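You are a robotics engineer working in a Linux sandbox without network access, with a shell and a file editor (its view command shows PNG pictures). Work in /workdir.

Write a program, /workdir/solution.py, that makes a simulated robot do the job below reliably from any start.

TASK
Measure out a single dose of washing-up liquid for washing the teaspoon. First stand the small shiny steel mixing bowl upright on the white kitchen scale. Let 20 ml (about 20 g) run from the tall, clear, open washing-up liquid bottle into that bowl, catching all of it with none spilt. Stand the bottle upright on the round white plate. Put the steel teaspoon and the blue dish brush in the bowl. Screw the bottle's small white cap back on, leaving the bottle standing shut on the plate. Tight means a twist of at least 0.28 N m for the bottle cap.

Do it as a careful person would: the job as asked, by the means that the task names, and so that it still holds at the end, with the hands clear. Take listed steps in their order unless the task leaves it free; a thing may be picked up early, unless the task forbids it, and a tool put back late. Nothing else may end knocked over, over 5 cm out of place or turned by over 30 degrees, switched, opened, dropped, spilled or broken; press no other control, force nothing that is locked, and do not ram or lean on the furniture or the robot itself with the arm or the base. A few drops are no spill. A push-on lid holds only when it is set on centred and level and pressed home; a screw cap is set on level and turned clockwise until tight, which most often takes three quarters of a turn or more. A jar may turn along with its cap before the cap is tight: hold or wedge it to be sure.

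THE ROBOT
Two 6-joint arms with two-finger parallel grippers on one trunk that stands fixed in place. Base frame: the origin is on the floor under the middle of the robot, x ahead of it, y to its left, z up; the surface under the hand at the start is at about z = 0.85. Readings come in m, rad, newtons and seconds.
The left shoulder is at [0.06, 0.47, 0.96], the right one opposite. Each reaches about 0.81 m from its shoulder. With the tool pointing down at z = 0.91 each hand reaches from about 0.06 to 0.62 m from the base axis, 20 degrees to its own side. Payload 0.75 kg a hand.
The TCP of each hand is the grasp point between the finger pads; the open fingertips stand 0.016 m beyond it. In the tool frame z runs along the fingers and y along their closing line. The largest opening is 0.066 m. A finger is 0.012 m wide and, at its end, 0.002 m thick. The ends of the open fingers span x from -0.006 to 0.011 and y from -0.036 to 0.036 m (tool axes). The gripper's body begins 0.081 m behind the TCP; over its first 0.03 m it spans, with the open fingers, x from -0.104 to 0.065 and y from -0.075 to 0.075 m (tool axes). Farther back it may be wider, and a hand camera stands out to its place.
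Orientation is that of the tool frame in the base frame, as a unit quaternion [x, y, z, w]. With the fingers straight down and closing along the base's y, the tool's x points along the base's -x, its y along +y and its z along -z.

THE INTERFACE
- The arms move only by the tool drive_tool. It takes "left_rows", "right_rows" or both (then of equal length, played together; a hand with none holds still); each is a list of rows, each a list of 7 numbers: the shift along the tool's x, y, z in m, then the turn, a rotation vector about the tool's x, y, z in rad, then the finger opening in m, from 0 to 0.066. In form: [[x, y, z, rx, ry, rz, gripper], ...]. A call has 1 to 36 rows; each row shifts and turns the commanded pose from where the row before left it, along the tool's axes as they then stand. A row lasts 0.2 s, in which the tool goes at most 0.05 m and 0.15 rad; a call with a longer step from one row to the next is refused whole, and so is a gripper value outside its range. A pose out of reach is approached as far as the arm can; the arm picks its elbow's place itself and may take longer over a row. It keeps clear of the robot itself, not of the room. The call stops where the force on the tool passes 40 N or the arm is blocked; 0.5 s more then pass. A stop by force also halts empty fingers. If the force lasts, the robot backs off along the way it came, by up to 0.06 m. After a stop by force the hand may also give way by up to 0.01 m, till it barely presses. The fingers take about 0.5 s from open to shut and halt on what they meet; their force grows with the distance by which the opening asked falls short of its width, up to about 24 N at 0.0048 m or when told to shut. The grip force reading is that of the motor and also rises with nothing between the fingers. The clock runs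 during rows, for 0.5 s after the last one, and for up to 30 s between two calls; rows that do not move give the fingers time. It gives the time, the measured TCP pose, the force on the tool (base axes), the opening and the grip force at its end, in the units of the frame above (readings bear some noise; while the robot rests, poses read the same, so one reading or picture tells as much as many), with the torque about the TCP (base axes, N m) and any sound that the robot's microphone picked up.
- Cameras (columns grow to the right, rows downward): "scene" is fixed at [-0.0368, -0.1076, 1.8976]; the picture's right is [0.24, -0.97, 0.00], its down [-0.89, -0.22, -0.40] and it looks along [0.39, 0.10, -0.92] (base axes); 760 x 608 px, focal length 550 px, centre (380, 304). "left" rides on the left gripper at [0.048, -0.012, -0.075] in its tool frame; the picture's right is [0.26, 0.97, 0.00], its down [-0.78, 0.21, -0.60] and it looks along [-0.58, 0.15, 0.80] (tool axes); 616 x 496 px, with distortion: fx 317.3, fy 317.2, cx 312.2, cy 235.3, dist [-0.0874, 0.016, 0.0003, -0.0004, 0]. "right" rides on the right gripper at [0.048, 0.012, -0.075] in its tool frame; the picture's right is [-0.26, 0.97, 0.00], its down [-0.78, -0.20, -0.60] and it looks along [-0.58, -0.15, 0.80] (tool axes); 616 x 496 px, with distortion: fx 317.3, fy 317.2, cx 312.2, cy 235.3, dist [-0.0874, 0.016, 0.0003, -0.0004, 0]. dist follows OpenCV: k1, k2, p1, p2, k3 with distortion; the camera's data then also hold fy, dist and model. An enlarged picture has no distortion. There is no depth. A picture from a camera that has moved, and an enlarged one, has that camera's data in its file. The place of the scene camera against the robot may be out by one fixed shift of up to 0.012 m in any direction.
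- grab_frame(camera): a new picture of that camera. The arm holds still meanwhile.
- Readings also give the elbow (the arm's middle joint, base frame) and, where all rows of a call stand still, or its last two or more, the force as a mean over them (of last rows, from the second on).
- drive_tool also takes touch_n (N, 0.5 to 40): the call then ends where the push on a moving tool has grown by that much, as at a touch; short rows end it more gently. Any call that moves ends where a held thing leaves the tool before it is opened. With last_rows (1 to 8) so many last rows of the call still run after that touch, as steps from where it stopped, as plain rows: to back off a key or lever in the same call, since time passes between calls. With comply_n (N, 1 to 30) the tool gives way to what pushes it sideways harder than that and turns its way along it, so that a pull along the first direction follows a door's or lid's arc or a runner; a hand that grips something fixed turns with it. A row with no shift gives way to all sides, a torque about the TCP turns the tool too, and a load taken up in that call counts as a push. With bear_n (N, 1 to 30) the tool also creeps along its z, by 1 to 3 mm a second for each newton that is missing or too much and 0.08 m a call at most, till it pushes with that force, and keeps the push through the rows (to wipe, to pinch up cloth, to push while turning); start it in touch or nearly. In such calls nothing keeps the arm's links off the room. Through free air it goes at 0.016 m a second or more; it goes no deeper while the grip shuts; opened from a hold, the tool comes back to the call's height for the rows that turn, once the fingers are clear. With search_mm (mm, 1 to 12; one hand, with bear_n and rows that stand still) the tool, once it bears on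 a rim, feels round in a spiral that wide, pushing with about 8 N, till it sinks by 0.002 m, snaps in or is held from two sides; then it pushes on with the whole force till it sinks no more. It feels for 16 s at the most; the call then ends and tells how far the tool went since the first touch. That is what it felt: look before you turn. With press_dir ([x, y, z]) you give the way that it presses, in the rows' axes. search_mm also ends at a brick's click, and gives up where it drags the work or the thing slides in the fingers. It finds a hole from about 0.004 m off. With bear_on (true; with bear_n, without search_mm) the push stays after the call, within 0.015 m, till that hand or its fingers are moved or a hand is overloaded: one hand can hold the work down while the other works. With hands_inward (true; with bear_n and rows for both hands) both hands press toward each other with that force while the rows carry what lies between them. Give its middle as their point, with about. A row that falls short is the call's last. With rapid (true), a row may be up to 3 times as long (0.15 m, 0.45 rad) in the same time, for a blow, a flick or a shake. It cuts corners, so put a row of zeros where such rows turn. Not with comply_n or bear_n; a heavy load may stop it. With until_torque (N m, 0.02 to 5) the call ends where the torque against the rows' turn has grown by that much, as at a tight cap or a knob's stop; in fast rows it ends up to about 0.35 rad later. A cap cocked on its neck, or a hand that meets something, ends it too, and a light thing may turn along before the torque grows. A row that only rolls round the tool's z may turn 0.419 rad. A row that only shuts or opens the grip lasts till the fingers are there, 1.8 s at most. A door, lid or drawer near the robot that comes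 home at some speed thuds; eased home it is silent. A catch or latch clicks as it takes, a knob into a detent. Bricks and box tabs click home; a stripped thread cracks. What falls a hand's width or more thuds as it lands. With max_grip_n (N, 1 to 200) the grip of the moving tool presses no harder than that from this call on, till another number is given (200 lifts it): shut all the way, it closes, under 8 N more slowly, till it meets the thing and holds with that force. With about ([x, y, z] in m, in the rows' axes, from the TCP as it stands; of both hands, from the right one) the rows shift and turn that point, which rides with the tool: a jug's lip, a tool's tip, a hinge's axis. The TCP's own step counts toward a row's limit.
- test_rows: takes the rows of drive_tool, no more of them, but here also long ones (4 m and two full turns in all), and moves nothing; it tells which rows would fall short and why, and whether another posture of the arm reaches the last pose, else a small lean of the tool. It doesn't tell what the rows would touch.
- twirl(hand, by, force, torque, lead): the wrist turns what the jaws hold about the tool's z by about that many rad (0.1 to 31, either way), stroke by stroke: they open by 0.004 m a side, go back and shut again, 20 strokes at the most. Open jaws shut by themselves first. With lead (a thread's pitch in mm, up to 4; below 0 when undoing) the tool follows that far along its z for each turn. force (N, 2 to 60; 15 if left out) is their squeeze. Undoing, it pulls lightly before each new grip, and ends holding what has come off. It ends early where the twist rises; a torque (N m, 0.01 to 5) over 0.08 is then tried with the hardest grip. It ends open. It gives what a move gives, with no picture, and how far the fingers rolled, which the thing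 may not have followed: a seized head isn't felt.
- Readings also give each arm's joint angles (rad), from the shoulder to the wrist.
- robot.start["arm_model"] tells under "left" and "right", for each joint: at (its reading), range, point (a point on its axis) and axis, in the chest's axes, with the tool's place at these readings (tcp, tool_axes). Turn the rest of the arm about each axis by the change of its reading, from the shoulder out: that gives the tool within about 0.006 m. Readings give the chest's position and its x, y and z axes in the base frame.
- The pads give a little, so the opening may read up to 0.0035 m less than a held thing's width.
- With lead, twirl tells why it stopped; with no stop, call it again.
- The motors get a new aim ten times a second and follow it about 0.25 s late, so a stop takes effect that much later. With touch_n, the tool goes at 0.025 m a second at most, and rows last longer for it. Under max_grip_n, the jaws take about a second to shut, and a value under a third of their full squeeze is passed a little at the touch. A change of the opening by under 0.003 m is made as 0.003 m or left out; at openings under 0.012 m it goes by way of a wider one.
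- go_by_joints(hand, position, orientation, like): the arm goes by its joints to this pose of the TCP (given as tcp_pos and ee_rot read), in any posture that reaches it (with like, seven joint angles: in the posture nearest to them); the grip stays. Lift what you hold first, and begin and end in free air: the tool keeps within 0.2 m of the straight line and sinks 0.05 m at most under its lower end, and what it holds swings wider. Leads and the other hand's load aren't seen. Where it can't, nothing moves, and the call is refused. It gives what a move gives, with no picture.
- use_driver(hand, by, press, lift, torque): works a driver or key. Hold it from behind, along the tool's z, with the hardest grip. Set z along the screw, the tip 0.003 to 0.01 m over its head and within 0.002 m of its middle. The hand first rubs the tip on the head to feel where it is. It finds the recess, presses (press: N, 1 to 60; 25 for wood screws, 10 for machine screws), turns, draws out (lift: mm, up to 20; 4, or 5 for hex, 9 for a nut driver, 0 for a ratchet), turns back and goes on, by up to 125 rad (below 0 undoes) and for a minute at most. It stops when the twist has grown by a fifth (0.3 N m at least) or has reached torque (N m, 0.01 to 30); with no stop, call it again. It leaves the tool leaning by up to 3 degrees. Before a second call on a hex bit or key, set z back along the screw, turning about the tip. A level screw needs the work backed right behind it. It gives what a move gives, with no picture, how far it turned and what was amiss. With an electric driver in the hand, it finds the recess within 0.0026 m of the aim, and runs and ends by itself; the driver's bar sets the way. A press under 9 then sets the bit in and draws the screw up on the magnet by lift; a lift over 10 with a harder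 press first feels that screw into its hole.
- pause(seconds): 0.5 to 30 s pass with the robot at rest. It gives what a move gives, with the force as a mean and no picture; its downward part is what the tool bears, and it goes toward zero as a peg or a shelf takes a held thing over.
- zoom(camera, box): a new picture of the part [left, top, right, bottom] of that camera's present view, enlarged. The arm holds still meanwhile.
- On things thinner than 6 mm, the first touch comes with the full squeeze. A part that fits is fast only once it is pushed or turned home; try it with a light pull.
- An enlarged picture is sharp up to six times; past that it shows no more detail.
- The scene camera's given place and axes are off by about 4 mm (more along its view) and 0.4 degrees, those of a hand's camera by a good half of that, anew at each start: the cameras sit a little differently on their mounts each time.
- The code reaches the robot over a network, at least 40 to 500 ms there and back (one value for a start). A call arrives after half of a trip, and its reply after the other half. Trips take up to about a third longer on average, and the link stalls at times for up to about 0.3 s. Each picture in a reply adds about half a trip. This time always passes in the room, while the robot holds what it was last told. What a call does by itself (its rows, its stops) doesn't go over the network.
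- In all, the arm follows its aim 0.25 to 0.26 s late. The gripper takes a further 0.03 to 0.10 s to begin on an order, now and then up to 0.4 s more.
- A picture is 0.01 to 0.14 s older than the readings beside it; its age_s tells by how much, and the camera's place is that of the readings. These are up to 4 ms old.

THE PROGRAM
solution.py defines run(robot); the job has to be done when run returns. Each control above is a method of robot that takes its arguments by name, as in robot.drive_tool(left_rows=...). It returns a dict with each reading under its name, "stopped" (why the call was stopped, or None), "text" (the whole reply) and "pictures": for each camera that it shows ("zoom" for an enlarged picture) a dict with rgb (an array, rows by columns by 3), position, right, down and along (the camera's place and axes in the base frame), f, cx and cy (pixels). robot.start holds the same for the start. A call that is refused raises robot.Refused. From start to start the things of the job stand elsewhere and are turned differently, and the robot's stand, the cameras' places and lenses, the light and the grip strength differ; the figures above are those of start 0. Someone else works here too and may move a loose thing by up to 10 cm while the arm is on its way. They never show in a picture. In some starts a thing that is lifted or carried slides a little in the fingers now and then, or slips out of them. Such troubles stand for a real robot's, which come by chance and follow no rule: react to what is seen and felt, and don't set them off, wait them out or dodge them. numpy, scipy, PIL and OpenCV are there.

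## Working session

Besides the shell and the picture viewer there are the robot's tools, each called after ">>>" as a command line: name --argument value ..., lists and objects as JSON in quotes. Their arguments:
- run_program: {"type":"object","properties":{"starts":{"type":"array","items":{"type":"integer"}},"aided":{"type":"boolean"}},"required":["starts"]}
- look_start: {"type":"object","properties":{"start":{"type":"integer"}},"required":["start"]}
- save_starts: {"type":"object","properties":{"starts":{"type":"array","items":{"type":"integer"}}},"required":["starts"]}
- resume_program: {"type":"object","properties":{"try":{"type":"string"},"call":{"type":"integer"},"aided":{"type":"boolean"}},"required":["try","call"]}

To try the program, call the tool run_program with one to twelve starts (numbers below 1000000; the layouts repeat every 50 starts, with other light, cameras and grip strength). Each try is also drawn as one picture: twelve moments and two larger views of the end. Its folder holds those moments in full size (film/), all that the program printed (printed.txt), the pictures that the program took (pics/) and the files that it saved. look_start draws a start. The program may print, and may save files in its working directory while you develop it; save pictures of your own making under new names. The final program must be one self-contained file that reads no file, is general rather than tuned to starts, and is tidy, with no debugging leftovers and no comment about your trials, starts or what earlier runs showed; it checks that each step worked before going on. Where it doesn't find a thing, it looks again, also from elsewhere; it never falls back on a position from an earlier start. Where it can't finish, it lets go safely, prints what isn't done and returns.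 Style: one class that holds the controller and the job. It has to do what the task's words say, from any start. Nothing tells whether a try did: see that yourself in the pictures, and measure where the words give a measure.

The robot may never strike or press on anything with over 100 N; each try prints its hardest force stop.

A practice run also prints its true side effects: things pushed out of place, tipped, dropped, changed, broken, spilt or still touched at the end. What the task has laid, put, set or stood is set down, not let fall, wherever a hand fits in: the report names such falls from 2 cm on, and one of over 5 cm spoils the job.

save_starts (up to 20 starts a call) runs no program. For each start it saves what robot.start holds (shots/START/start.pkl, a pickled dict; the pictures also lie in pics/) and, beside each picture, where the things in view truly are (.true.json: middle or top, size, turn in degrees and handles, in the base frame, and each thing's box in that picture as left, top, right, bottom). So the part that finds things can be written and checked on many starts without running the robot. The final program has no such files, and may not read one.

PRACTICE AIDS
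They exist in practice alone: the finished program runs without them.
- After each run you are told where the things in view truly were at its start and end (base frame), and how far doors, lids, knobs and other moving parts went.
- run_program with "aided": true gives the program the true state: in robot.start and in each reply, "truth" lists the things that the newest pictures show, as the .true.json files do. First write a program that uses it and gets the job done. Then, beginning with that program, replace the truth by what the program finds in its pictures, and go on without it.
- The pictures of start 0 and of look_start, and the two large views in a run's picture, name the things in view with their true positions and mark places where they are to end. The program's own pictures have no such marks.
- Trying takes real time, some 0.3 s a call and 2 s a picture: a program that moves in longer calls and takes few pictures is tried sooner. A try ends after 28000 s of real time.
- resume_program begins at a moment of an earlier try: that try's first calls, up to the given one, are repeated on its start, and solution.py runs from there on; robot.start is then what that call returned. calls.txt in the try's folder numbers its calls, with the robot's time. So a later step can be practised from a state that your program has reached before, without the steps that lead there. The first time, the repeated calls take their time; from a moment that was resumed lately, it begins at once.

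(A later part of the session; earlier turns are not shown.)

>>> run_program --starts '[100,101,102,104,105,107,108,109,110,111,112,113]' --aided true

```text
start 100: the program ran to its end; ended at 620 s after 386 calls; force stops 0; side effects: none; picture: runs/026_start100/film.png
truly, at the start (base frame, m): steel mixing bowl middle [0.46, 0.33, 0.9], turned -90.0 degrees; kitchen scale pan top [0.518, 0.12, 0.868], turned -90.0 degrees; washing-up liquid bottle middle [0.504, -0.043, 0.997], turned 121.0 degrees; side plate middle [0.339, -0.263, 0.86], turned -160.0 degrees; teaspoon middle [0.298, 0.05, 0.857], turned -102.0 degrees; dish brush middle [0.276, 0.31, 0.87], turned 80.0 degrees; wire brush middle [0.545, 0.469, 0.87], turned -86.0 degrees; faceted glass middle [0.57, -0.56, 0.895], turned -90.0 degrees; faceted glass middle [0.58, -0.68, 0.895], turned -90.0 degrees
truly, at the end (base frame, m): steel mixing bowl middle [0.52, 0.12, 0.918], turned -89.0 degrees; kitchen scale pan top [0.518, 0.12, 0.868], turned -90.0 degrees; washing-up liquid bottle middle [0.335, -0.261, 1.003], turned 108.0 degrees; side plate middle [0.339, -0.263, 0.86], turned -160.0 degrees; teaspoon middle [0.502, 0.129, 0.899], turned -43.0 degrees; dish brush middle [0.566, 0.082, 0.954], turned 123.0 degrees; bottle cap middle [0.335, -0.261, 1.152], turned 156.0 degrees
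truly, parts that move: kitchen scale tare button slides from 0 (shut) to 2 (open) mm: -0 at the start, -0 to -0 on the way, -0 at the end; left hot plate heat dial turns from 210 (shut) to 0 (open) degrees: 210 at the start, 210 to 210 on the way, 210 at the end; spray bottle trigger turns from 0 (shut) to 20 (open) degrees: -0 at the start, -0 to -0 on the way, -0 at the end; right hot plate heat dial turns from 210 (shut) to 0 (open) degrees: 210 at the start, 210 to 210 on the way, 210 at the end; timer dial turns from 0 (shut) to 355 (open) degrees: 0 at the start, 0 to 0 on the way, 0 at the end
g 287 173

start 101: the program ran to its end; ended at 844 s after 461 calls; force stops 5, the hardest at 40 N; side effects: none; picture: runs/026_start101/film.png
truly, at the start (base frame, m): steel mixing bowl middle [0.56, 0.28, 0.9], turned -90.0 degrees; kitchen scale pan top [0.618, 0.07, 0.868], turned -90.0 degrees; washing-up liquid bottle middle [0.663, -0.125, 0.997], turned -166.0 degrees; side plate middle [0.504, -0.39, 0.86], turned -83.0 degrees; teaspoon middle [0.386, -0.039, 0.857], turned 48.0 degrees; dish brush middle [0.367, 0.188, 0.87], turned -88.0 degrees
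truly, at the end (base frame, m): steel mixing bowl middle [0.625, 0.071, 0.918], turned -106.0 degrees; washing-up liquid bottle middle [0.498, -0.393, 1.003], turned -66.0 degrees; side plate middle [0.504, -0.391, 0.86], turned -90.0 degrees; teaspoon middle [0.453, -0.088, 0.857], turned 51.0 degrees; dish brush middle [0.676, 0.063, 0.952], turned 177.0 degrees; bottle cap middle [0.498, -0.393, 1.152], turned 159.0 degrees
truly, parts that move: kitchen scale tare button slides from 0 (shut) to 2 (open) mm: -0 at the start, -0 to -0 on the way, -0 at the end; left hot plate heat dial turns from 210 (shut) to 0 (open) degrees: 210 at the start, 210 to 210 on the way, 210 at the end; right hot plate heat dial turns from 210 (shut) to 0 (open) degrees: 210 at the start, 210 to 210 on the way, 210 at the end; timer dial turns from 0 (shut) to 355 (open) degrees: 0 at the start, 0 to 0 on the way, 0 at the end; spray bottle trigger turns from 0 (shut) to 20 (open) degrees: -0 at the start, -0 to -0 on the way, -0 at the end
Not done: put the spoon in the bowl, as the spoon isn't held.
g 264 173 put_spoon_in@242:the spoon isn't held search:spoon/scene stop@267 stop@272 put_spoon_in@277:the spoon isn't held stop@294 stop@296 put_spoon_in@303:the spoon isn't held stop@320 put_spoon_in@328:the spoon isn't held stop@400 spiral

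start 102: the program ran to its end; ended at 781 s after 432 calls; force stops 0; side effects: none; picture: runs/026_start102/film.png
truly, at the start (base frame, m): steel mixing bowl middle [0.51, 0.38, 0.9], turned -90.0 degrees; kitchen scale pan top [0.568, 0.17, 0.868], turned -90.0 degrees; washing-up liquid bottle middle [0.524, 0.007, 0.997], turned -135.0 degrees; side plate middle [0.403, -0.196, 0.86], turned 19.0 degrees; teaspoon middle [0.337, 0.093, 0.857], turned -48.0 degrees; dish brush middle [0.35, 0.33, 0.87], turned -90.0 degrees; wire brush middle [0.595, 0.519, 0.87], turned -86.0 degrees; faceted glass middle [0.62, -0.51, 0.895], turned -90.0 degrees
truly, at the end (base frame, m): steel mixing bowl middle [0.573, 0.182, 0.918], turned -83.0 degrees; kitchen scale pan top [0.568, 0.17, 0.868], turned -90.0 degrees; washing-up liquid bottle middle [0.403, -0.197, 1.003], turned 124.0 degrees; side plate middle [0.4, -0.201, 0.86], turned 20.0 degrees; teaspoon middle [0.563, 0.188, 0.899], turned -7.0 degrees; dish brush middle [0.613, 0.215, 0.952], turned -141.0 degrees
truly, parts that move: kitchen scale tare button slides from 0 (shut) to 2 (open) mm: -0 at the start, -0 to -0 on the way, -0 at the end; left hot plate heat dial turns from 210 (shut) to 0 (open) degrees: 210 at the start, 210 to 210 on the way, 210 at the end; right hot plate heat dial turns from 210 (shut) to 0 (open) degrees: 210 at the start, 210 to 210 on the way, 210 at the end; kettle switch turns from 0 (shut) to 14 (open) degrees: 0 at the start, 0 to 0 on the way, 0 at the end; timer dial turns from 0 (shut) to 355 (open) degrees: 0 at the start, 0 to 0 on the way, 0 at the end
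g 289 173

start 104: the program ran to its end; ended at 587 s after 405 calls; force stops 0; side effects: none; picture: runs/026_start104/film.png
truly, at the start (base frame, m): steel mixing bowl middle [0.46, 0.33, 0.9], turned -90.0 degrees; kitchen scale pan top [0.518, 0.12, 0.868], turned -90.0 degrees; washing-up liquid bottle middle [0.324, -0.068, 0.997], turned 67.0 degrees; side plate middle [0.418, -0.343, 0.86], turned 3.0 degrees; teaspoon middle [0.307, 0.059, 0.857], turned -160.0 degrees; dish brush middle [0.284, 0.28, 0.87], turned -105.0 degrees; wire brush middle [0.545, 0.469, 0.87], turned -86.0 degrees; faceted glass middle [0.57, -0.56, 0.895], turned -90.0 degrees; faceted glass middle [0.58, -0.68, 0.895], turned -90.0 degrees
truly, at the end (base frame, m): steel mixing bowl middle [0.518, 0.12, 0.918], turned -89.0 degrees; washing-up liquid bottle middle [0.419, -0.343, 1.003], turned 113.0 degrees; side plate middle [0.418, -0.34, 0.86], turned 0.0 degrees; teaspoon middle [0.533, 0.131, 0.899], turned -148.0 degrees; dish brush middle [0.556, 0.153, 0.954], turned -140.0 degrees; bottle cap middle [0.419, -0.343, 1.152], turned 155.0 degrees
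truly, parts that move: kitchen scale tare button slides from 0 (shut) to 2 (open) mm: -0 at the start, -0 to -0 on the way, -0 at the end; left hot plate heat dial turns from 210 (shut) to 0 (open) degrees: 210 at the start, 210 to 210 on the way, 210 at the end; right hot plate heat dial turns from 210 (shut) to 0 (open) degrees: 210 at the start, 210 to 210 on the way, 210 at the end; kettle switch turns from 0 (shut) to 14 (open) degrees: 0 at the start, 0 to 0 on the way, 0 at the end; timer dial turns from 0 (shut) to 355 (open) degrees: 0 at the start, 0 to 0 on the way, 0 at the end; spray bottle trigger turns from 0 (shut) to 20 (open) degrees: -0 at the start, -0 to -0 on the way, -0 at the end
g 287 173

start 105: the program ran to its end; ended at 657 s after 438 calls; force stops 1, the hardest at 40 N; side effects: none; picture: runs/026_start105/film.png
truly, at the start (base frame, m): steel mixing bowl middle [0.51, 0.33, 0.9], turned -90.0 degrees; kitchen scale pan top [0.568, 0.12, 0.868], turned -90.0 degrees; washing-up liquid bottle middle [0.475, -0.071, 0.997], turned 12.0 degrees; side plate middle [0.377, -0.279, 0.86], turned 95.0 degrees; teaspoon middle [0.365, -0.012, 0.857], turned -109.0 degrees; dish brush middle [0.324, 0.368, 0.87], turned 80.0 degrees; wire brush middle [0.595, 0.469, 0.87], turned -86.0 degrees; faceted glass middle [0.62, -0.56, 0.895], turned -90.0 degrees
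truly, at the end (base frame, m): steel mixing bowl middle [0.572, 0.137, 0.918], turned -81.0 degrees; kitchen scale pan top [0.568, 0.12, 0.868], turned -90.0 degrees; washing-up liquid bottle middle [0.379, -0.284, 1.003], turned 110.0 degrees; side plate middle [0.377, -0.276, 0.86], turned 94.0 degrees; teaspoon middle [0.579, 0.139, 0.901], turned -75.0 degrees; dish brush middle [0.589, 0.084, 0.948], turned 125.0 degrees; bottle cap middle [0.379, -0.284, 1.152], turned 160.0 degrees
truly, parts that move: kitchen scale tare button slides from 0 (shut) to 2 (open) mm: -0 at the start, -0 to -0 on the way, -0 at the end; spray bottle trigger turns from 0 (shut) to 20 (open) degrees: -0 at the start, -0 to -0 on the way, -0 at the end; left hot plate heat dial turns from 210 (shut) to 0 (open) degrees: 210 at the start, 210 to 210 on the way, 210 at the end; right hot plate heat dial turns from 210 (shut) to 0 (open) degrees: 210 at the start, 210 to 210 on the way, 210 at the end; kettle switch turns from 0 (shut) to 14 (open) degrees: 0 at the start, 0 to 0 on the way, 0 at the end; timer dial turns from 0 (shut) to 355 (open) degrees: 0 at the start, 0 to 0 on the way, 0 at the end
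g 287 173 search:bowl/scene dose@126:the bottle has slid in the fingers stop@273

start 107: the program ran to its end; ended at 661 s after 396 calls; force stops 0; side effects: none; picture: runs/026_start107/film.png
truly, at the start (base frame, m): steel mixing bowl middle [0.56, 0.33, 0.9], turned -90.0 degrees; kitchen scale pan top [0.618, 0.12, 0.868], turned -90.0 degrees; washing-up liquid bottle middle [0.395, -0.075, 0.997], turned 31.0 degrees; side plate middle [0.443, -0.331, 0.86], turned -124.0 degrees; teaspoon middle [0.397, 0.08, 0.857], turned 35.0 degrees; dish brush middle [0.4, 0.28, 0.87], turned -90.0 degrees
truly, at the end (base frame, m): steel mixing bowl middle [0.621, 0.124, 0.918], turned -86.0 degrees; washing-up liquid bottle middle [0.44, -0.328, 1.003], turned -54.0 degrees; side plate middle [0.442, -0.328, 0.86], turned -135.0 degrees; teaspoon middle [0.608, 0.137, 0.899], turned -31.0 degrees; dish brush middle [0.674, 0.103, 0.954], turned 172.0 degrees; bottle cap middle [0.44, -0.328, 1.152], turned 144.0 degrees
truly, parts that move: kitchen scale tare button slides from 0 (shut) to 2 (open) mm: -0 at the start, -0 to -0 on the way, -0 at the end; left hot plate heat dial turns from 210 (shut) to 0 (open) degrees: 210 at the start, 210 to 210 on the way, 210 at the end; right hot plate heat dial turns from 210 (shut) to 0 (open) degrees: 210 at the start, 210 to 210 on the way, 210 at the end; timer dial turns from 0 (shut) to 355 (open) degrees: 0 at the start, 0 to 0 on the way, 0 at the end
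g 289 173

start 108: the program ran to its end; ended at 564 s after 370 calls; force stops 0; side effects: none; picture: runs/026_start108/film.png
truly, at the start (base frame, m): steel mixing bowl middle [0.46, 0.33, 0.9], turned -90.0 degrees; kitchen scale pan top [0.518, 0.12, 0.868], turned -90.0 degrees; washing-up liquid bottle middle [0.548, -0.071, 0.997], turned -13.0 degrees; side plate middle [0.316, -0.186, 0.86], turned -178.0 degrees; teaspoon middle [0.297, 0.054, 0.857], turned -161.0 degrees; dish brush middle [0.275, 0.407, 0.87], turned -95.0 degrees; wire brush middle [0.545, 0.469, 0.87], turned -86.0 degrees; faceted glass middle [0.57, -0.56, 0.895], turned -90.0 degrees; faceted glass middle [0.58, -0.68, 0.895], turned -90.0 degrees
truly, at the end (base frame, m): steel mixing bowl middle [0.521, 0.117, 0.918], turned -90.0 degrees; washing-up liquid bottle middle [0.317, -0.184, 1.003], turned 110.0 degrees; side plate middle [0.316, -0.186, 0.86], turned -178.0 degrees; teaspoon middle [0.534, 0.13, 0.899], turned -146.0 degrees; dish brush middle [0.557, 0.152, 0.954], turned -140.0 degrees
truly, parts that move: kitchen scale tare button slides from 0 (shut) to 2 (open) mm: -0 at the start, -0 to -0 on the way, -0 at the end; left hot plate heat dial turns from 210 (shut) to 0 (open) degrees: 210 at the start, 210 to 210 on the way, 210 at the end; right hot plate heat dial turns from 210 (shut) to 0 (open) degrees: 210 at the start, 210 to 210 on the way, 210 at the end; timer dial turns from 0 (shut) to 355 (open) degrees: 0 at the start, 0 to 0 on the way, 0 at the end
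g 287 173 stop@317 spiral

start 109: the program ran to its end; ended at 571 s after 383 calls; force stops 0; side effects: none; picture: runs/026_start109/film.png
truly, at the start (base frame, m): steel mixing bowl middle [0.51, 0.38, 0.9], turned -90.0 degrees; kitchen scale pan top [0.568, 0.17, 0.868], turned -90.0 degrees; washing-up liquid bottle middle [0.448, -0.045, 0.997], turned 119.0 degrees; side plate middle [0.383, -0.247, 0.86], turned -99.0 degrees; teaspoon middle [0.314, 0.069, 0.857], turned -95.0 degrees; dish brush middle [0.336, 0.294, 0.87], turned 74.0 degrees; wire brush middle [0.595, 0.519, 0.87], turned -86.0 degrees; faceted glass middle [0.62, -0.51, 0.895], turned -90.0 degrees
truly, at the end (base frame, m): steel mixing bowl middle [0.57, 0.169, 0.918], turned -92.0 degrees; washing-up liquid bottle middle [0.387, -0.258, 1.003], turned -59.0 degrees; side plate middle [0.383, -0.247, 0.86], turned -99.0 degrees; teaspoon middle [0.572, 0.192, 0.9], turned -65.0 degrees; dish brush middle [0.602, 0.129, 0.952], turned 135.0 degrees; bottle cap middle [0.387, -0.258, 1.152], turned 164.0 degrees
truly, parts that move: kitchen scale tare button slides from 0 (shut) to 2 (open) mm: -0 at the start, -0 to -0 on the way, -0 at the end; spray bottle trigger turns from 0 (shut) to 20 (open) degrees: -0 at the start, -0 to -0 on the way, -0 at the end; left hot plate heat dial turns from 210 (shut) to 0 (open) degrees: 210 at the start, 210 to 210 on the way, 210 at the end; right hot plate heat dial turns from 210 (shut) to 0 (open) degrees: 210 at the start, 210 to 210 on the way, 210 at the end; kettle switch turns from 0 (shut) to 14 (open) degrees: 0 at the start, 0 to 0 on the way, 0 at the end; timer dial turns from 0 (shut) to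 355 (open) degrees: 0 at the start, 0 to 0 on the way, 0 at the end
g 287 173 search:bowl/scene

start 110: the program ran to its end; ended at 697 s after 440 calls; force stops 0; side effects: none; picture: runs/026_start110/film.png
truly, at the start (base frame, m): steel mixing bowl middle [0.51, 0.23, 0.9], turned -90.0 degrees; kitchen scale pan top [0.568, 0.02, 0.868], turned -90.0 degrees; washing-up liquid bottle middle [0.377, -0.151, 0.997], turned -13.0 degrees; side plate middle [0.414, -0.341, 0.86], turned 6.0 degrees; teaspoon middle [0.347, -0.008, 0.857], turned -174.0 degrees; dish brush middle [0.358, 0.213, 0.87], turned -93.0 degrees; wire brush middle [0.595, 0.369, 0.87], turned -86.0 degrees; bottle cap middle [0.57, -0.28, 0.872], turned -90.0 degrees
truly, at the end (base frame, m): steel mixing bowl middle [0.556, 0.008, 0.918], turned -93.0 degrees; kitchen scale pan top [0.568, 0.02, 0.868], turned -90.0 degrees; washing-up liquid bottle middle [0.409, -0.337, 1.003], turned 109.0 degrees; side plate middle [0.413, -0.337, 0.86], turned -3.0 degrees; teaspoon middle [0.573, -0.007, 0.9], turned 169.0 degrees; dish brush middle [0.606, -0.002, 0.955], turned -179.0 degrees; bottle cap middle [0.409, -0.337, 1.152], turned -169.0 degrees
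truly, parts that move: kitchen scale tare button slides from 0 (shut) to 2 (open) mm: -0 at the start, -0 to -0 on the way, -0 at the end; left hot plate heat dial turns from 210 (shut) to 0 (open) degrees: 210 at the start, 210 to 210 on the way, 210 at the end; right hot plate heat dial turns from 210 (shut) to 0 (open) degrees: 210 at the start, 210 to 210 on the way, 210 at the end; timer dial turns from 0 (shut) to 355 (open) degrees: 0 at the start, 0 to 0 on the way, 0 at the end
g 288 173 dose@127:the bottle has slid in the fingers

start 111: the program ran to its end; ended at 767 s after 417 calls; force stops 0; side effects: teaspoon was let fall 2 cm into its place; picture: runs/026_start111/film.png
truly, at the start (base frame, m): steel mixing bowl middle [0.56, 0.28, 0.9], turned -90.0 degrees; kitchen scale pan top [0.618, 0.07, 0.868], turned -90.0 degrees; washing-up liquid bottle middle [0.604, -0.078, 0.997], turned 73.0 degrees; side plate middle [0.484, -0.256, 0.86], turned -1.0 degrees; teaspoon middle [0.424, -0.035, 0.857], turned 57.0 degrees; dish brush middle [0.389, 0.192, 0.87], turned -95.0 degrees
truly, at the end (base frame, m): steel mixing bowl middle [0.629, 0.087, 0.918], turned -84.0 degrees; kitchen scale pan top [0.618, 0.07, 0.868], turned -90.0 degrees; washing-up liquid bottle middle [0.48, -0.259, 1.003], turned -61.0 degrees; side plate middle [0.485, -0.256, 0.86], turned -9.0 degrees; teaspoon middle [0.638, 0.065, 0.9], turned 146.0 degrees; dish brush middle [0.678, 0.082, 0.954], turned 177.0 degrees
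truly, parts that move: kitchen scale tare button slides from 0 (shut) to 2 (open) mm: -0 at the start, -0 to -0 on the way, -0 at the end; left hot plate heat dial turns from 210 (shut) to 0 (open) degrees: 210 at the start, 210 to 210 on the way, 210 at the end; right hot plate heat dial turns from 210 (shut) to 0 (open) degrees: 210 at the start, 210 to 210 on the way, 210 at the end; timer dial turns from 0 (shut) to 355 (open) degrees: 0 at the start, 0 to 0 on the way, 0 at the end
g 287 173 stop@243 put_spoon_in@243:the left arm was stopped in row 4 (left hand): the

start 112: the program ran to its end; ended at 664 s after 411 calls; force stops 0; side effects: none; picture: runs/026_start112/film.png
truly, at the start (base frame, m): steel mixing bowl middle [0.51, 0.33, 0.9], turned -90.0 degrees; kitchen scale pan top [0.568, 0.12, 0.868], turned -90.0 degrees; washing-up liquid bottle middle [0.441, -0.039, 0.997], turned 106.0 degrees; side plate middle [0.384, -0.267, 0.86], turned 5.0 degrees; teaspoon middle [0.33, 0.012, 0.857], turned -61.0 degrees; dish brush middle [0.35, 0.28, 0.87], turned -90.0 degrees; wire brush middle [0.595, 0.469, 0.87], turned -86.0 degrees; faceted glass middle [0.62, -0.56, 0.895], turned -90.0 degrees
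truly, at the end (base frame, m): steel mixing bowl middle [0.57, 0.117, 0.918], turned -93.0 degrees; washing-up liquid bottle middle [0.376, -0.27, 1.003], turned -66.0 degrees; side plate middle [0.38, -0.266, 0.86], turned 1.0 degrees; teaspoon middle [0.565, 0.129, 0.899], turned -58.0 degrees; dish brush middle [0.62, 0.132, 0.952], turned -160.0 degrees; bottle cap middle [0.376, -0.27, 1.152], turned 127.0 degrees
truly, parts that move: kitchen scale tare button slides from 0 (shut) to 2 (open) mm: -0 at the start, -0 to -0 on the way, -0 at the end; spray bottle trigger turns from 0 (shut) to 20 (open) degrees: -0 at the start, -0 to -0 on the way, -0 at the end; left hot plate heat dial turns from 210 (shut) to 0 (open) degrees: 210 at the start, 210 to 210 on the way, 210 at the end; right hot plate heat dial turns from 210 (shut) to 0 (open) degrees: 210 at the start, 210 to 210 on the way, 210 at the end; kettle switch turns from 0 (shut) to 14 (open) degrees: 0 at the start, 0 to 0 on the way, 0 at the end; timer dial turns from 0 (shut) to 355 (open) degrees: 0 at the start, 0 to 0 on the way, 0 at the end
g 288 173 search:bowl/scene

start 113: the program ran to its end; ended at 677 s after 416 calls; force stops 0; side effects: none; picture: runs/026_start113/film.png
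truly, at the start (base frame, m): steel mixing bowl middle [0.56, 0.28, 0.9], turned -90.0 degrees; kitchen scale pan top [0.618, 0.07, 0.868], turned -90.0 degrees; washing-up liquid bottle middle [0.49, -0.09, 0.997], turned -82.0 degrees; side plate middle [0.498, -0.395, 0.86], turned 108.0 degrees; teaspoon middle [0.39, -0.018, 0.857], turned -136.0 degrees; dish brush middle [0.392, 0.187, 0.87], turned 88.0 degrees
truly, at the end (base frame, m): steel mixing bowl middle [0.626, 0.079, 0.918], turned -105.0 degrees; washing-up liquid bottle middle [0.556, -0.339, 1.003], turned 125.0 degrees; side plate middle [0.555, -0.34, 0.86], turned 103.0 degrees; teaspoon middle [0.635, 0.097, 0.899], turned -129.0 degrees; dish brush middle [0.639, 0.022, 0.955], turned 125.0 degrees
truly, parts that move: kitchen scale tare button slides from 0 (shut) to 2 (open) mm: -0 at the start, -0 to -0 on the way, -0 at the end; left hot plate heat dial turns from 210 (shut) to 0 (open) degrees: 210 at the start, 210 to 210 on the way, 210 at the end; right hot plate heat dial turns from 210 (shut) to 0 (open) degrees: 210 at the start, 210 to 210 on the way, 210 at the end; timer dial turns from 0 (shut) to 355 (open) degrees: 0 at the start, 0 to 0 on the way, 0 at the end
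g 288 173 search:plate/scene
```

```bash
cd /workdir && awk '/STEP put_spoon_in/{f=1} /STEP put_brush_in/{f=0} f' runs/026_start101/log.txt | grep -v -E '^\s+(File|~|\^|try|raise|self|return)|^$' | cut -c1-210 | head -120
```

```text
[229 401.1 r1269] ==== STEP put_spoon_in
[230 401.1 r1271] LOCATE spoon scene fit 0.65 OK [ 0.3882 -0.0352  0.85    0.8455] moved 0.0 off [2.2 3.8] 0.4 v230_scene.pkl 2.2s
[230 401.1 r1271]   choose cost 1.71 best 0.00 378 q [ 0.97  0.78  0.85  0.3   1.22 -1.35] room 0.019 0.0s
[231 409.9 r1282]   drive 32 l p [ 0.3635 -0.0636  0.927 ] err [ 2.5 -0.1  0.7] [ 0.9 -0.9  0.6] q [ 0.97  0.79  0.83  0.27  1.23 -1.33] F [-15.5, 23.2, -1.6] T [0.39, 0.09, -0.05] gap 0.0659 0
[233 411.4 r1286] LOCATE spoon left fit 0.51 OK [ 0.3874 -0.0356  0.85    0.8592] moved 0.9 off [1.4 3.4] 1.2 v233_left.pkl 0.2s
[234 413.8 r1290]   drive 5 l p [ 0.3623 -0.0665  0.891 ] err [ 1.8 -2.3  5.7] [-0.4 -1.1 -0.1] q [ 0.97  0.81  0.93  0.29  1.1  -1.37] F [4.2, -3.9, 6.5] T [0.4, 0.13, -0.07] gap 0.0246 0
[235 414.8 r1291]   drive 1 l p [ 0.3597 -0.0654  0.8838] err [-0.8 -1.2  0.5] [-0.1 -0.6  0.1] q [ 0.97  0.81  0.95  0.3   1.09 -1.37] F [3.4, -3.8, 5.5] T [0.27, 0.05, -0.04] gap 0.0246 0
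[236 415.8 r1293]   drive 1 l p [ 0.3596 -0.0657  0.8819] err [-0.6 -0.2  1.7] [ 0.1  0.1 -0.1] q [ 0.97  0.81  0.95  0.3   1.09 -1.37] F [3.5, -5.6, 6.4] T [0.37, 0.15, -0.09] gap 0.0246 0
[237 416.8 r1294]   drive 1 l p [ 0.3589 -0.0654  0.8784] err [-1.4 -0.1  1.2] [ 0.1 -0.  -0. ] q [ 0.98  0.81  0.97  0.3   1.08 -1.38] F [3.4, -5.8, 6.0] T [0.36, 0.17, -0.11] gap 0.0246 0
[238 417.8 r1296]   drive 1 l p [ 0.3589 -0.0652  0.8761] err [-1.4 -0.1  1.8] [-0.1 -0.1 -0. ] q [ 0.98  0.81  0.97  0.3   1.07 -1.38] F [4.8, -4.8, 6.7] T [0.35, 0.11, -0.13] gap 0.0246 0
[239 418.9 r1297]   drive 1 l p [ 0.3585 -0.0653  0.8723] err [-1.9 -0.4  1. ] [-0.1 -0.2  0.1] q [ 0.98  0.82  0.98  0.31  1.06 -1.38] F [4.0, -4.7, 6.2] T [0.36, 0.14, -0.13] gap 0.0246 0
[240 419.9 r1299]   drive 1 l p [ 0.3585 -0.0652  0.8707] err [-1.9 -0.5  2.4] [-0.2 -0.2 -0. ] q [ 0.98  0.82  0.98  0.31  1.05 -1.39] F [7.6, -9.8, 9.6] T [0.54, 0.24, -0.17] gap 0.0248 1
[241 420.9 r1301]   drive 1 l p [ 0.3585 -0.0653  0.8708] err [-1.9 -0.7  5.5] [-0.3 -0.2 -0.4] q [ 0.97  0.82  0.98  0.32  1.05 -1.4 ] F [-7.0, 12.6, 6.7] T [-0.06, -0.22, 0.11] gap 0.0249 1
[242 422.3 r1303]   fingers 0 l p [ 0.3582 -0.0654  0.8681]  q [ 0.97  0.82  0.98  0.32  1.05 -1.4 ] F [4.3, -3.2, 8.9] T [0.46, 0.16, -0.1] gap 0.0000 26
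[242 422.3 r1303] MISHAP put_spoon_in Traceback (most recent call last):
RuntimeError: the spoon isn't held
[243 424.6 r1306]   fingers 0.03 l p [ 0.3614 -0.0664  0.8715]  q [ 0.97  0.82  0.97  0.32  1.05 -1.4 ] F [3.4, -2.9, 1.0] T [-0.07, -0.05, -0.02] gap 0.0297 0
[244 427.0 r1310]   drive 8 l p [ 0.3625 -0.0332  0.945 ] err [-4.2 -0.3 -4.5] [ 0.9  0.4 -0.6] q [ 0.93  0.66  1.01  0.31  1.2  -1.4 ] F [6.3, -10.7, -4.9] T [-0.23, -0.2, 0.13] gap 0.0300 0
[245 433.9 r1320]   drive 30 l p [0.2005 0.6274 1.1583] err [ 0.5 -2.6 -1.7] [-0.8 -0.3 -0.9] q [-0.85 -0.43  1.66  0.01  1.92 -0.02] F [8.5, 8.6, 9.9] T [0.23, -0.32, -0.07] gap 0.0659 0
[245 433.9 r1320] ==== STEP put_spoon_in
[246 433.9 r1322] LOCATE bowl scene fit 0.81 OK [ 0.6248  0.0761  0.868  -0.3521] moved 0.0 off [-0.2  5.1]  v246_scene.pkl 1.8s
[246 433.9 r1322]   choose cost 0.00 best 0.00 4 q [ 0.75  0.15  1.5  -0.02  1.32  0.1 ] room 0.122 0.0s
[247 440.8 r1333]   drive 27 l p [0.3822 0.1786 1.0257] err [-1.3  4.2 -2.3] [ 0.5 -0.3  0.8] q [ 0.75  0.14  1.51 -0.03  1.31  0.11] F [-10.0, 8.8, -2.3] T [0.27, 0.25, 0.03] gap 0.0659 0
[252 445.8 r1345] WEIGH 194 q6 0.86
[253 452.5 r1355]   drive 27 l p [0.2027 0.6263 1.1595] err [ 2.7 -3.7 -0.5] [-0.9 -1.1 -1.3] q [-0.85 -0.43  1.65  0.03  1.92 -0.02] F [7.5, 8.0, 9.7] T [0.31, -0.23, 0.02] gap 0.0659 0
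[254 452.5 r1357] LOCATE spoon scene fit 0.12 LOW [ 0.3914 -0.024   0.85    0.817 ] moved 12.3 off [-64.6  65. ] -3.2 v254_scene.pkl 1.6s
[254 452.5 r1357] SEARCH spoon scene
[256 452.5 r1396] LOCATE spoon scene fit 0.54 OK [ 0.4586 -0.084   0.85    0.8485] moved 2.0 off [2.6 5. ] -1.4 v256_scene.pkl 22.5s
[257 452.5 r1398] LOCATE spoon scene fit 0.39 ok [0.6378 0.4912 0.85   1.744 ] moved 8.8 off [181.8 580.2] 49.9 v257_scene.pkl 2.0s
[258 452.5 r1401] LOCATE spoon scene fit 0.24 LOW [ 0.3456 -0.5656  0.85   -1.4791] moved 8.6 off [-110.4 -476.6] -134.7 v258_scene.pkl 2.9s
[259 452.5 r1403] LOCATE spoon scene fit 0.43 ok [ 0.6418  0.3492  0.85   -1.4422] moved 10.9 off [185.8 438.2] -132.6 v259_scene.pkl 2.1s
[260 452.5 r1405] LOCATE spoon scene fit 0.30 LOW [ 0.7264 -0.4602  0.85    1.4612] moved 13.3 off [ 270.4 -371.2] 33.7 v260_scene.pkl 2.2s
[261 452.5 r1407] LOCATE spoon scene fit 0.40 ok [0.638  0.3914 0.85   1.6235] moved 9.9 off [182.  480.4] 43.0 v261_scene.pkl 1.8s
[262 452.5 r1408] LOCATE spoon scene fit 0.29 LOW [ 0.7462 -0.458   0.85   -1.5815] moved 5.4 off [ 290.2 -369. ] -140.6 v262_scene.pkl 1.8s
[262 452.5 r1408]   choose cost 2.72 best 0.00 378 q [ 0.89  1.06  0.41  0.43  1.17 -1.36] room 0.012 0.0s
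[263 479.6 r1419]   drive 31 l p [ 0.4327 -0.1117  0.9271] err [ 1.8 -1.3 -1.2] [ 0.3 -0.5  0.2] q [ 0.89  1.1   0.34  0.41  1.2  -1.34] F [-6.7, 10.0, 0.5] T [-0.04, 0.03, -0.03] gap 0.0659 0
[265 480.9 r1423] LOCATE spoon left fit 0.44 ok [ 0.4578 -0.0824  0.85    0.8709] moved 1.8 off [1.8 6.6] -0.1 v265_left.pkl 0.2s
[266 483.4 r1426]   drive 5 l p [ 0.4333 -0.1103  0.8845] err [ 2.6 -0.9 -2.7] [-0.2 -0.3  0.2] q [ 0.89  1.03  0.6   0.45  1.   -1.41] F [13.3, -16.6, 3.3] T [0.3, 0.16, -0.1] gap 0.0248 0
[267 484.8 r1428]    call drive_tool {} stopped: stopped in row 1 (left hand): the force on the tool passed its limit at 40 N (the readings are from  | stops so far: 1, the hardest at 40 N
[267 484.8 r1428]   drive 1 l p [ 0.4313 -0.1082  0.8811] err [ 0.5  1.2 -4.1] [ 0.5 -0.  -0.1] q [ 0.89  1.03  0.62  0.45  1.   -1.42] F [-14.7, 17.1, -2.5] T [-0.31, -0.12, 0.15] gap 0.0248 0
[269 486.9 r1431]   drive 1 l p [ 0.4283 -0.1103  0.8826] err [-2.4 -0.8 -2.6] [0.  0.6 0.2] q [ 0.9   1.03  0.62  0.46  1.   -1.41] F [-7.6, 10.3, -6.5] T [-0.16, -0.31, 0.1] gap 0.0248 0
[270 487.9 r1432]   drive 1 l p [ 0.427  -0.1095  0.8835] err [-4.4  0.1 -1.6] [ 0.6  0.3 -0.6] q [ 0.9   1.03  0.62  0.45  1.01 -1.42] F [-6.0, 8.5, -6.2] T [-0.25, -0.17, 0.18] gap 0.0248 0
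[271 488.9 r1434]   drive 1 l p [ 0.4291 -0.1123  0.8895] err [-1.8 -2.6  5.5] [-0.4 -0.  -0.2] q [ 0.9   1.03  0.6   0.46  1.   -1.41] F [14.9, -19.5, -1.2] T [0.35, 0.19, -0.15] gap 0.0248 0
[272 490.3 r1435]    call drive_tool {} stopped: stopped in row 1 (left hand): the force on the tool passed its limit at 40 N (the readings are from  | stops so far: 2, the hardest at 40 N
[272 490.3 r1435]   drive 1 l p [ 0.4282 -0.1112  0.8806] err [-2.4 -1.4 -3.6] [-0.2 -0.1 -0.2] q [ 0.9   1.03  0.63  0.46  0.98 -1.42] F [-13.0, 16.2, -2.1] T [-0.31, -0.15, 0.16] gap 0.0248 0
[274 492.4 r1438]   drive 1 l p [ 0.4261 -0.1125  0.8751] err [-2.1 -0.9 -1.7] [-0.2  0.2  0. ] q [ 0.9   1.03  0.65  0.47  0.96 -1.43] F [14.8, -16.7, 2.5] T [0.34, 0.12, -0.22] gap 0.0248 0
[275 493.4 r1439]   drive 1 l p [ 0.4257 -0.1132  0.8744] err [-2.9 -1.9  0.2] [-0.3  0.1 -0. ] q [ 0.9   1.03  0.65  0.47  0.96 -1.43] F [-11.2, 15.3, -1.1] T [-0.26, -0.21, 0.16] gap 0.0248 0
[276 494.4 r1440]   drive 1 l p [ 0.4258 -0.1136  0.8745] err [-3.2 -2.7  2.9] [-0.5  0.1 -0.1] q [ 0.9   1.03  0.65  0.47  0.96 -1.43] F [7.3, -9.3, 4.1] T [0.34, 0.12, -0.16] gap 0.0248 0
[277 495.8 r1442]   fingers 0 l p [ 0.4253 -0.1138  0.8743]  q [ 0.9   1.03  0.65  0.48  0.96 -1.43] F [5.4, -6.0, 3.2] T [0.18, 0.01, -0.08] gap 0.0000 26
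[277 495.8 r1442] MISHAP put_spoon_in Traceback (most recent call last):
RuntimeError: the spoon isn't held
[278 497.7 r1444]   fingers 0.03 l p [ 0.4256 -0.1134  0.8744]  q [ 0.9   1.03  0.65  0.47  0.96 -1.43] F [-17.1, 22.4, -2.3] T [-0.29, -0.14, 0.17] gap 0.0300 0
[279 500.1 r1446]   drive 8 l p [ 0.4159 -0.0639  0.9358] err [-8.7 -3.1 -5.3] [ 0.2  0.8 -0.5] q [ 0.86  0.75  0.98  0.52  0.95 -1.51] F [19.5, -23.9, -1.2] T [-0.11, -0.29, 0.14] gap 0.0300 0
[280 506.8 r1453]   drive 29 l p [0.2038 0.6274 1.1566] err [ 3.8 -2.6 -3.4] [-0.6  0.2 -0.9] q [-0.83 -0.42  1.66  0.    1.91  0.  ] F [8.0, 7.5, 9.7] T [0.2, -0.3, -0.07] gap 0.0659 0
[280 506.8 r1453] ==== STEP put_spoon_in
[281 506.8 r1455] LOCATE bowl scene fit 0.81 OK [ 0.6248  0.0761  0.868  -0.3521] moved 0.0 off [-0.2  5.1]  v281_scene.pkl 1.9s
[281 506.8 r1455]   choose cost 0.00 best 0.00 4 q [ 0.75  0.15  1.5  -0.02  1.32  0.1 ] room 0.122 0.0s
[282 513.5 r1463]   drive 27 l p [0.3821 0.1789 1.0298] err [-1.4  4.5  1.8] [-0.2 -0.2  0.3] q [ 0.74  0.14  1.51 -0.02  1.32  0.09] F [-12.0, 11.9, -5.8] T [0.29, 0.25, 0.0] gap 0.0659 0
[287 518.5 r1475] WEIGH 194 q6 0.86
[288 525.2 r1483]   drive 27 l p [0.202  0.6272 1.158 ] err [ 2.  -2.8 -2. ] [-0.5 -0.6 -0.6] q [-0.85 -0.43  1.66  0.01  1.91 -0.  ] F [8.2, 7.0, 8.0] T [0.29, -0.15, 0.07] gap 0.0659 0
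[289 525.2 r1486] LOCATE spoon scene fit 0.59 OK [ 0.4546 -0.0812  0.85    0.8492] moved 3.4 off [2.6 4.8] -0.3 v289_scene.pkl 2.2s
[289 525.2 r1486]   choose cost 2.72 best 0.00 378 q [ 0.89  1.    0.52  0.44  1.12 -1.38] room 0.012 0.1s
[290 533.3 r1496]   drive 31 l p [ 0.4272 -0.1081  0.9294] err [ 0.2 -0.5  1.1] [-0.1 -0.3  0. ] q [ 0.89  1.    0.52  0.44  1.11 -1.38] F [-21.1, 27.3, -2.3] T [0.22, 0.06, -0.04] gap 0.0659 0
[292 534.5 r1500] LOCATE spoon left fit 0.50 OK [ 0.4546 -0.0824  0.85    0.8716] moved 1.2 off [2.6 3.6] 0.9 v292_left.pkl 0.2s
[293 537.2 r1503]   drive 5 l p [ 0.4284 -0.1118  0.8922] err [ 0.8 -2.3  4.9] [-0.4 -0.5  0. ] q [ 0.9   1.01  0.62  0.45  0.99 -1.41] F [-2.3, 3.3, 4.6] T [0.18, 0.12, -0.08] gap 0.0249 0
[294 538.7 r1506]    call drive_tool {} stopped: stopped in row 1 (left hand): the force on the tool passed its limit at 40 N (the readings are from  | stops so far: 3, the hardest at 40 N
[294 538.7 r1506]   drive 1 l p [ 0.4267 -0.108   0.8783] err [-0.9  1.5 -7. ] [ 0.3  0.4 -0.2] q [ 0.9   1.01  0.66  0.47  0.98 -1.43] F [-8.9, 11.3, -2.2] T [-0.32, -0.13, 0.18] gap 0.0249 0
[296 541.2 r1509]    call drive_tool {} stopped: stopped in row 1 (left hand): the force on the tool passed its limit at 40 N (the readings are from  | stops so far: 4, the hardest at 40 N
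[296 541.2 r1509]   drive 1 l p [ 0.4267 -0.1082  0.887 ] err [-0.9  1.3  1.8] [-0.2 -0.  -0.1] q [ 0.9   0.99  0.67  0.46  0.97 -1.43] F [-14.6, 17.5, -2.8] T [-0.32, -0.09, 0.18] gap 0.0249 0
[298 543.5 r1512]   drive 2 l p [ 0.4271 -0.1085  0.89  ] err [-0.5  1.   4.8] [ 0.1 -0.  -0.4] q [ 0.9   1.    0.64  0.46  0.99 -1.42] F [-20.4, 24.3, -0.6] T [-0.25, -0.06, 0.14] gap 0.0249 0
[299 544.7 r1514]   drive 1 l p [ 0.4284 -0.1097  0.886 ] err [0.8 0.3 1.8] [-0.3 -0.3  0.3] q [ 0.9   1.    0.66  0.46  0.97 -1.42] F [-10.3, 14.9, 0.9] T [-0.24, -0.13, 0.08] gap 0.0249 0
[300 545.7 r1516]   drive 1 l p [ 0.4274 -0.1082  0.8777] err [-1.4  1.6 -4.9] [ 0.3  0.1 -0. ] q [ 0.9   1.    0.68  0.46  0.96 -1.43] F [9.1, -11.1, 4.8] T [0.37, 0.17, -0.18] gap 0.0249 0
[301 546.7 r1517]   drive 1 l p [ 0.4256 -0.1086  0.8771] err [-3.   1.1 -2.8] [ 0.1  0.3 -0.4] q [ 0.9   1.    0.68  0.47  0.96 -1.44] F [-10.4, 11.9, 0.7] T [-0.18, -0.29, 0.16] gap 0.0249 0
[302 547.7 r1519]   drive 1 l p [ 0.4254 -0.1088  0.8771] err [-3.1  0.9 -0.3] [ 0.1  0.3 -0.6] q [ 0.9   1.01  0.68  0.47  0.96 -1.44] F [0.6, -1.7, 4.8] T [0.25, 0.06, -0.08] gap 0.0249 0
[303 549.1 r1521]   fingers 0 l p [ 0.4252 -0.1087  0.8757]  q [ 0.9   1.01  0.68  0.47  0.96 -1.44] F [-15.9, 18.3, 0.5] T [-0.29, -0.17, 0.15] gap 0.0000 26
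[303 549.1 r1521] MISHAP put_spoon_in Traceback (most recent call last):
RuntimeError: the spoon isn't held
[304 551.4 r1524]   fingers 0.03 l p [ 0.4255 -0.1086  0.8757]  q [ 0.9   1.01  0.68  0.47  0.96 -1.44] F [-5.2, 7.7, -0.8] T [-0.24, -0.06, 0.13] gap 0.0300 0
[305 553.8 r1527]   drive 8 l p [ 0.4223 -0.0546  0.9378] err [-2.3  2.  -5.1] [0.2 0.2 0. ] q [ 0.84  0.73  1.    0.51  0.96 -1.52] F [19.4, -23.9, -1.0] T [-0.15, -0.28, 0.18] gap 0.0300 0
[306 560.5 r1538]   drive 29 l p [0.2017 0.6293 1.1563] err [ 1.7 -0.7 -3.7] [-0.3  0.2 -0.2] q [-0.84 -0.42  1.66 -0.    1.91  0.  ] F [7.2, 8.1, 8.8] T [0.24, -0.31, -0.01] gap 0.0659 0
[306 560.5 r1538] ==== STEP put_spoon_in
[307 560.5 r1539] LOCATE bowl scene fit 0.81 OK [ 0.6248  0.0761  0.868  -0.3521] moved 0.0 off [-0.2  5.1]  v307_scene.pkl 1.3s
[307 560.5 r1539]   choose cost 0.00 best 0.00 4 q [ 0.75  0.15  1.5  -0.02  1.32  0.1 ] room 0.122 0.0s
[308 567.2 r1548]   drive 27 l p [0.3799 0.1783 1.0284] err [-3.6  3.9  0.4] [ 0.2  0.5 -0.1] q [ 0.75  0.14  1.51 -0.01  1.33  0.09] F [-12.4, 12.5, -5.4] T [0.23, 0.32, 0.0] gap 0.0659 0
[313 572.2 r1559] WEIGH 194 q6 0.98
[314 579.1 r1567]   drive 27 l p [0.2    0.6285 1.1585] err [ 0.  -1.5 -1.5] [-0.6 -0.4 -0.4] q [-0.86 -0.43  1.66  0.01  1.92 -0.01] F [9.9, 7.9, 10.0] T [0.25, -0.23, 0.08] gap 0.0659 0
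[315 579.1 r1569] LOCATE spoon scene fit 0.61 OK [ 0.4546 -0.0812  0.85    0.8498] moved 1.2 off [2.6 4.8] -0.3 v315_scene.pkl 1.4s
[315 579.1 r1569]   choose cost 2.72 best 0.00 378 q [ 0.89  1.    0.52  0.44  1.11 -1.38] room 0.012 0.0s
[316 586.9 r1580]   drive 31 l p [ 0.425  -0.1053  0.9289] err [-2.   2.3  0.6] [ 0.1 -0.1 -0.1] q [ 0.89  0.97  0.57  0.44  1.09 -1.39] F [-21.5, 28.0, -1.9] T [0.35, 0.16, -0.08] gap 0.0659 0
[318 588.2 r1583] LOCATE spoon left fit 0.53 OK [ 0.4554 -0.0812  0.85    0.8703] moved 0.8 off [3.4 4.8] 0.9 v318_left.pkl 0.2s
[319 590.6 r1586]   drive 5 l p [ 0.4256 -0.1064  0.8772] err [ -2.8   1.8 -10.1] [ 1.2  1.  -0.1] q [ 0.9   1.02  0.64  0.45  1.   -1.41] F [-3.7, 6.1, 3.9] T [0.3, 0.17, -0.14] gap 0.0246 0
[320 592.0 r1588]    call drive_tool {} stopped: stopped in row 1 (left hand): the force on the tool passed its limit at 40 N (the readings are from  | stops so far: 5, the hardest at 40 N
[320 592.0 r1588]   drive 1 l p [ 0.427  -0.1061  0.8777] err [-1.3  2.2 -7.6] [ 0.5  0.4 -0. ] q [ 0.9   1.01  0.67  0.46  0.97 -1.43] F [12.7, -16.0, 3.1] T [0.24, 0.24, -0.12] gap 0.0246 0
[322 594.1 r1592]   drive 1 l p [ 0.429  -0.1082  0.8878] err [0.7 0.1 2.6] [-0.1 -0.3 -0.2] q [ 0.9   1.    0.65  0.46  0.98 -1.43] F [-6.5, 5.7, -7.6] T [-0.2, -0.23, 0.13] gap 0.0246 0
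[323 595.1 r1594]   drive 1 l p [ 0.4286 -0.1071  0.8811] err [-0.1  1.5 -3.2] [0.2 0.2 0.2] q [ 0.9   1.01  0.67  0.46  0.97 -1.43] F [15.1, -17.4, 2.8] T [0.23, 0.12, -0.15] gap 0.0246 0
[324 596.2 r1596]   drive 1 l p [ 0.4276 -0.1065  0.8756] err [-1.   2.1 -5.9] [0.4 0.3 0.1] q [ 0.9   1.01  0.68  0.47  0.96 -1.44] F [12.4, -14.7, 2.8] T [0.32, 0.12, -0.18] gap 0.0246 0
[325 597.2 r1597]   drive 1 l p [ 0.4271 -0.1065  0.873 ] err [-1.5  2.  -5.6] [0.2 0.3 0. ] q [ 0.9   1.01  0.69  0.47  0.95 -1.44] F [10.3, -12.3, 3.9] T [0.35, 0.17, -0.17] gap 0.0246 0
[326 598.2 r1599]   drive 1 l p [ 0.4269 -0.1063  0.8723] err [-1.7  2.2 -3.4] [0.3 0.4 0.2] q [ 0.89  1.01  0.7   0.47  0.95 -1.44] F [-4.1, 7.1, 4.6] T [0.16, 0.29, -0.11] gap 0.0246 0
[327 599.2 r1601]   drive 1 l p [ 0.4269 -0.1062  0.8723] err [-1.6  2.2 -0.5] [0.3 0.5 0.1] q [ 0.89  1.01  0.69  0.47  0.95 -1.44] F [-12.9, 18.1, 4.6] T [0.2, 0.06, -0.04] gap 0.0248 0
[328 600.8 r1604]   fingers 0 l p [ 0.4273 -0.1075  0.8721]  q [ 0.89  1.01  0.68  0.48  0.95 -1.44] F [-15.3, 17.7, 2.3] T [-0.24, -0.14, 0.16] gap 0.0000 26
[328 600.8 r1604] MISHAP put_spoon_in Traceback (most recent call last):
RuntimeError: the spoon isn't held
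[329 603.1 r1607]   fingers 0.03 l p [ 0.4287 -0.1073  0.8733]  q [ 0.89  1.01  0.68  0.48  0.95 -1.44] F [-2.6, 2.9, -0.8] T [-0.28, -0.16, 0.19] gap 0.0300 0
[330 605.5 r1610]   drive 8 l p [ 0.4295 -0.052   0.9366] err [ 1.7  3.4 -4. ] [0.4 0.3 0.2] q [ 0.83  0.74  0.98  0.51  0.97 -1.52] F [20.1, -24.9, -1.0] T [-0.15, -0.31, 0.17] gap 0.0300 0
[331 612.2 r1619]   drive 29 l p [0.2008 0.6285 1.1583] err [ 0.8 -1.5 -1.7] [-0.   0.2  0. ] q [-0.84 -0.43  1.66 -0.    1.92  0.01] F [8.7, 8.4, 9.2] T [0.24, -0.35, -0.04] gap 0.0659 0
[331 612.2 r1619] SAVED put_spoon_in at call 331
```

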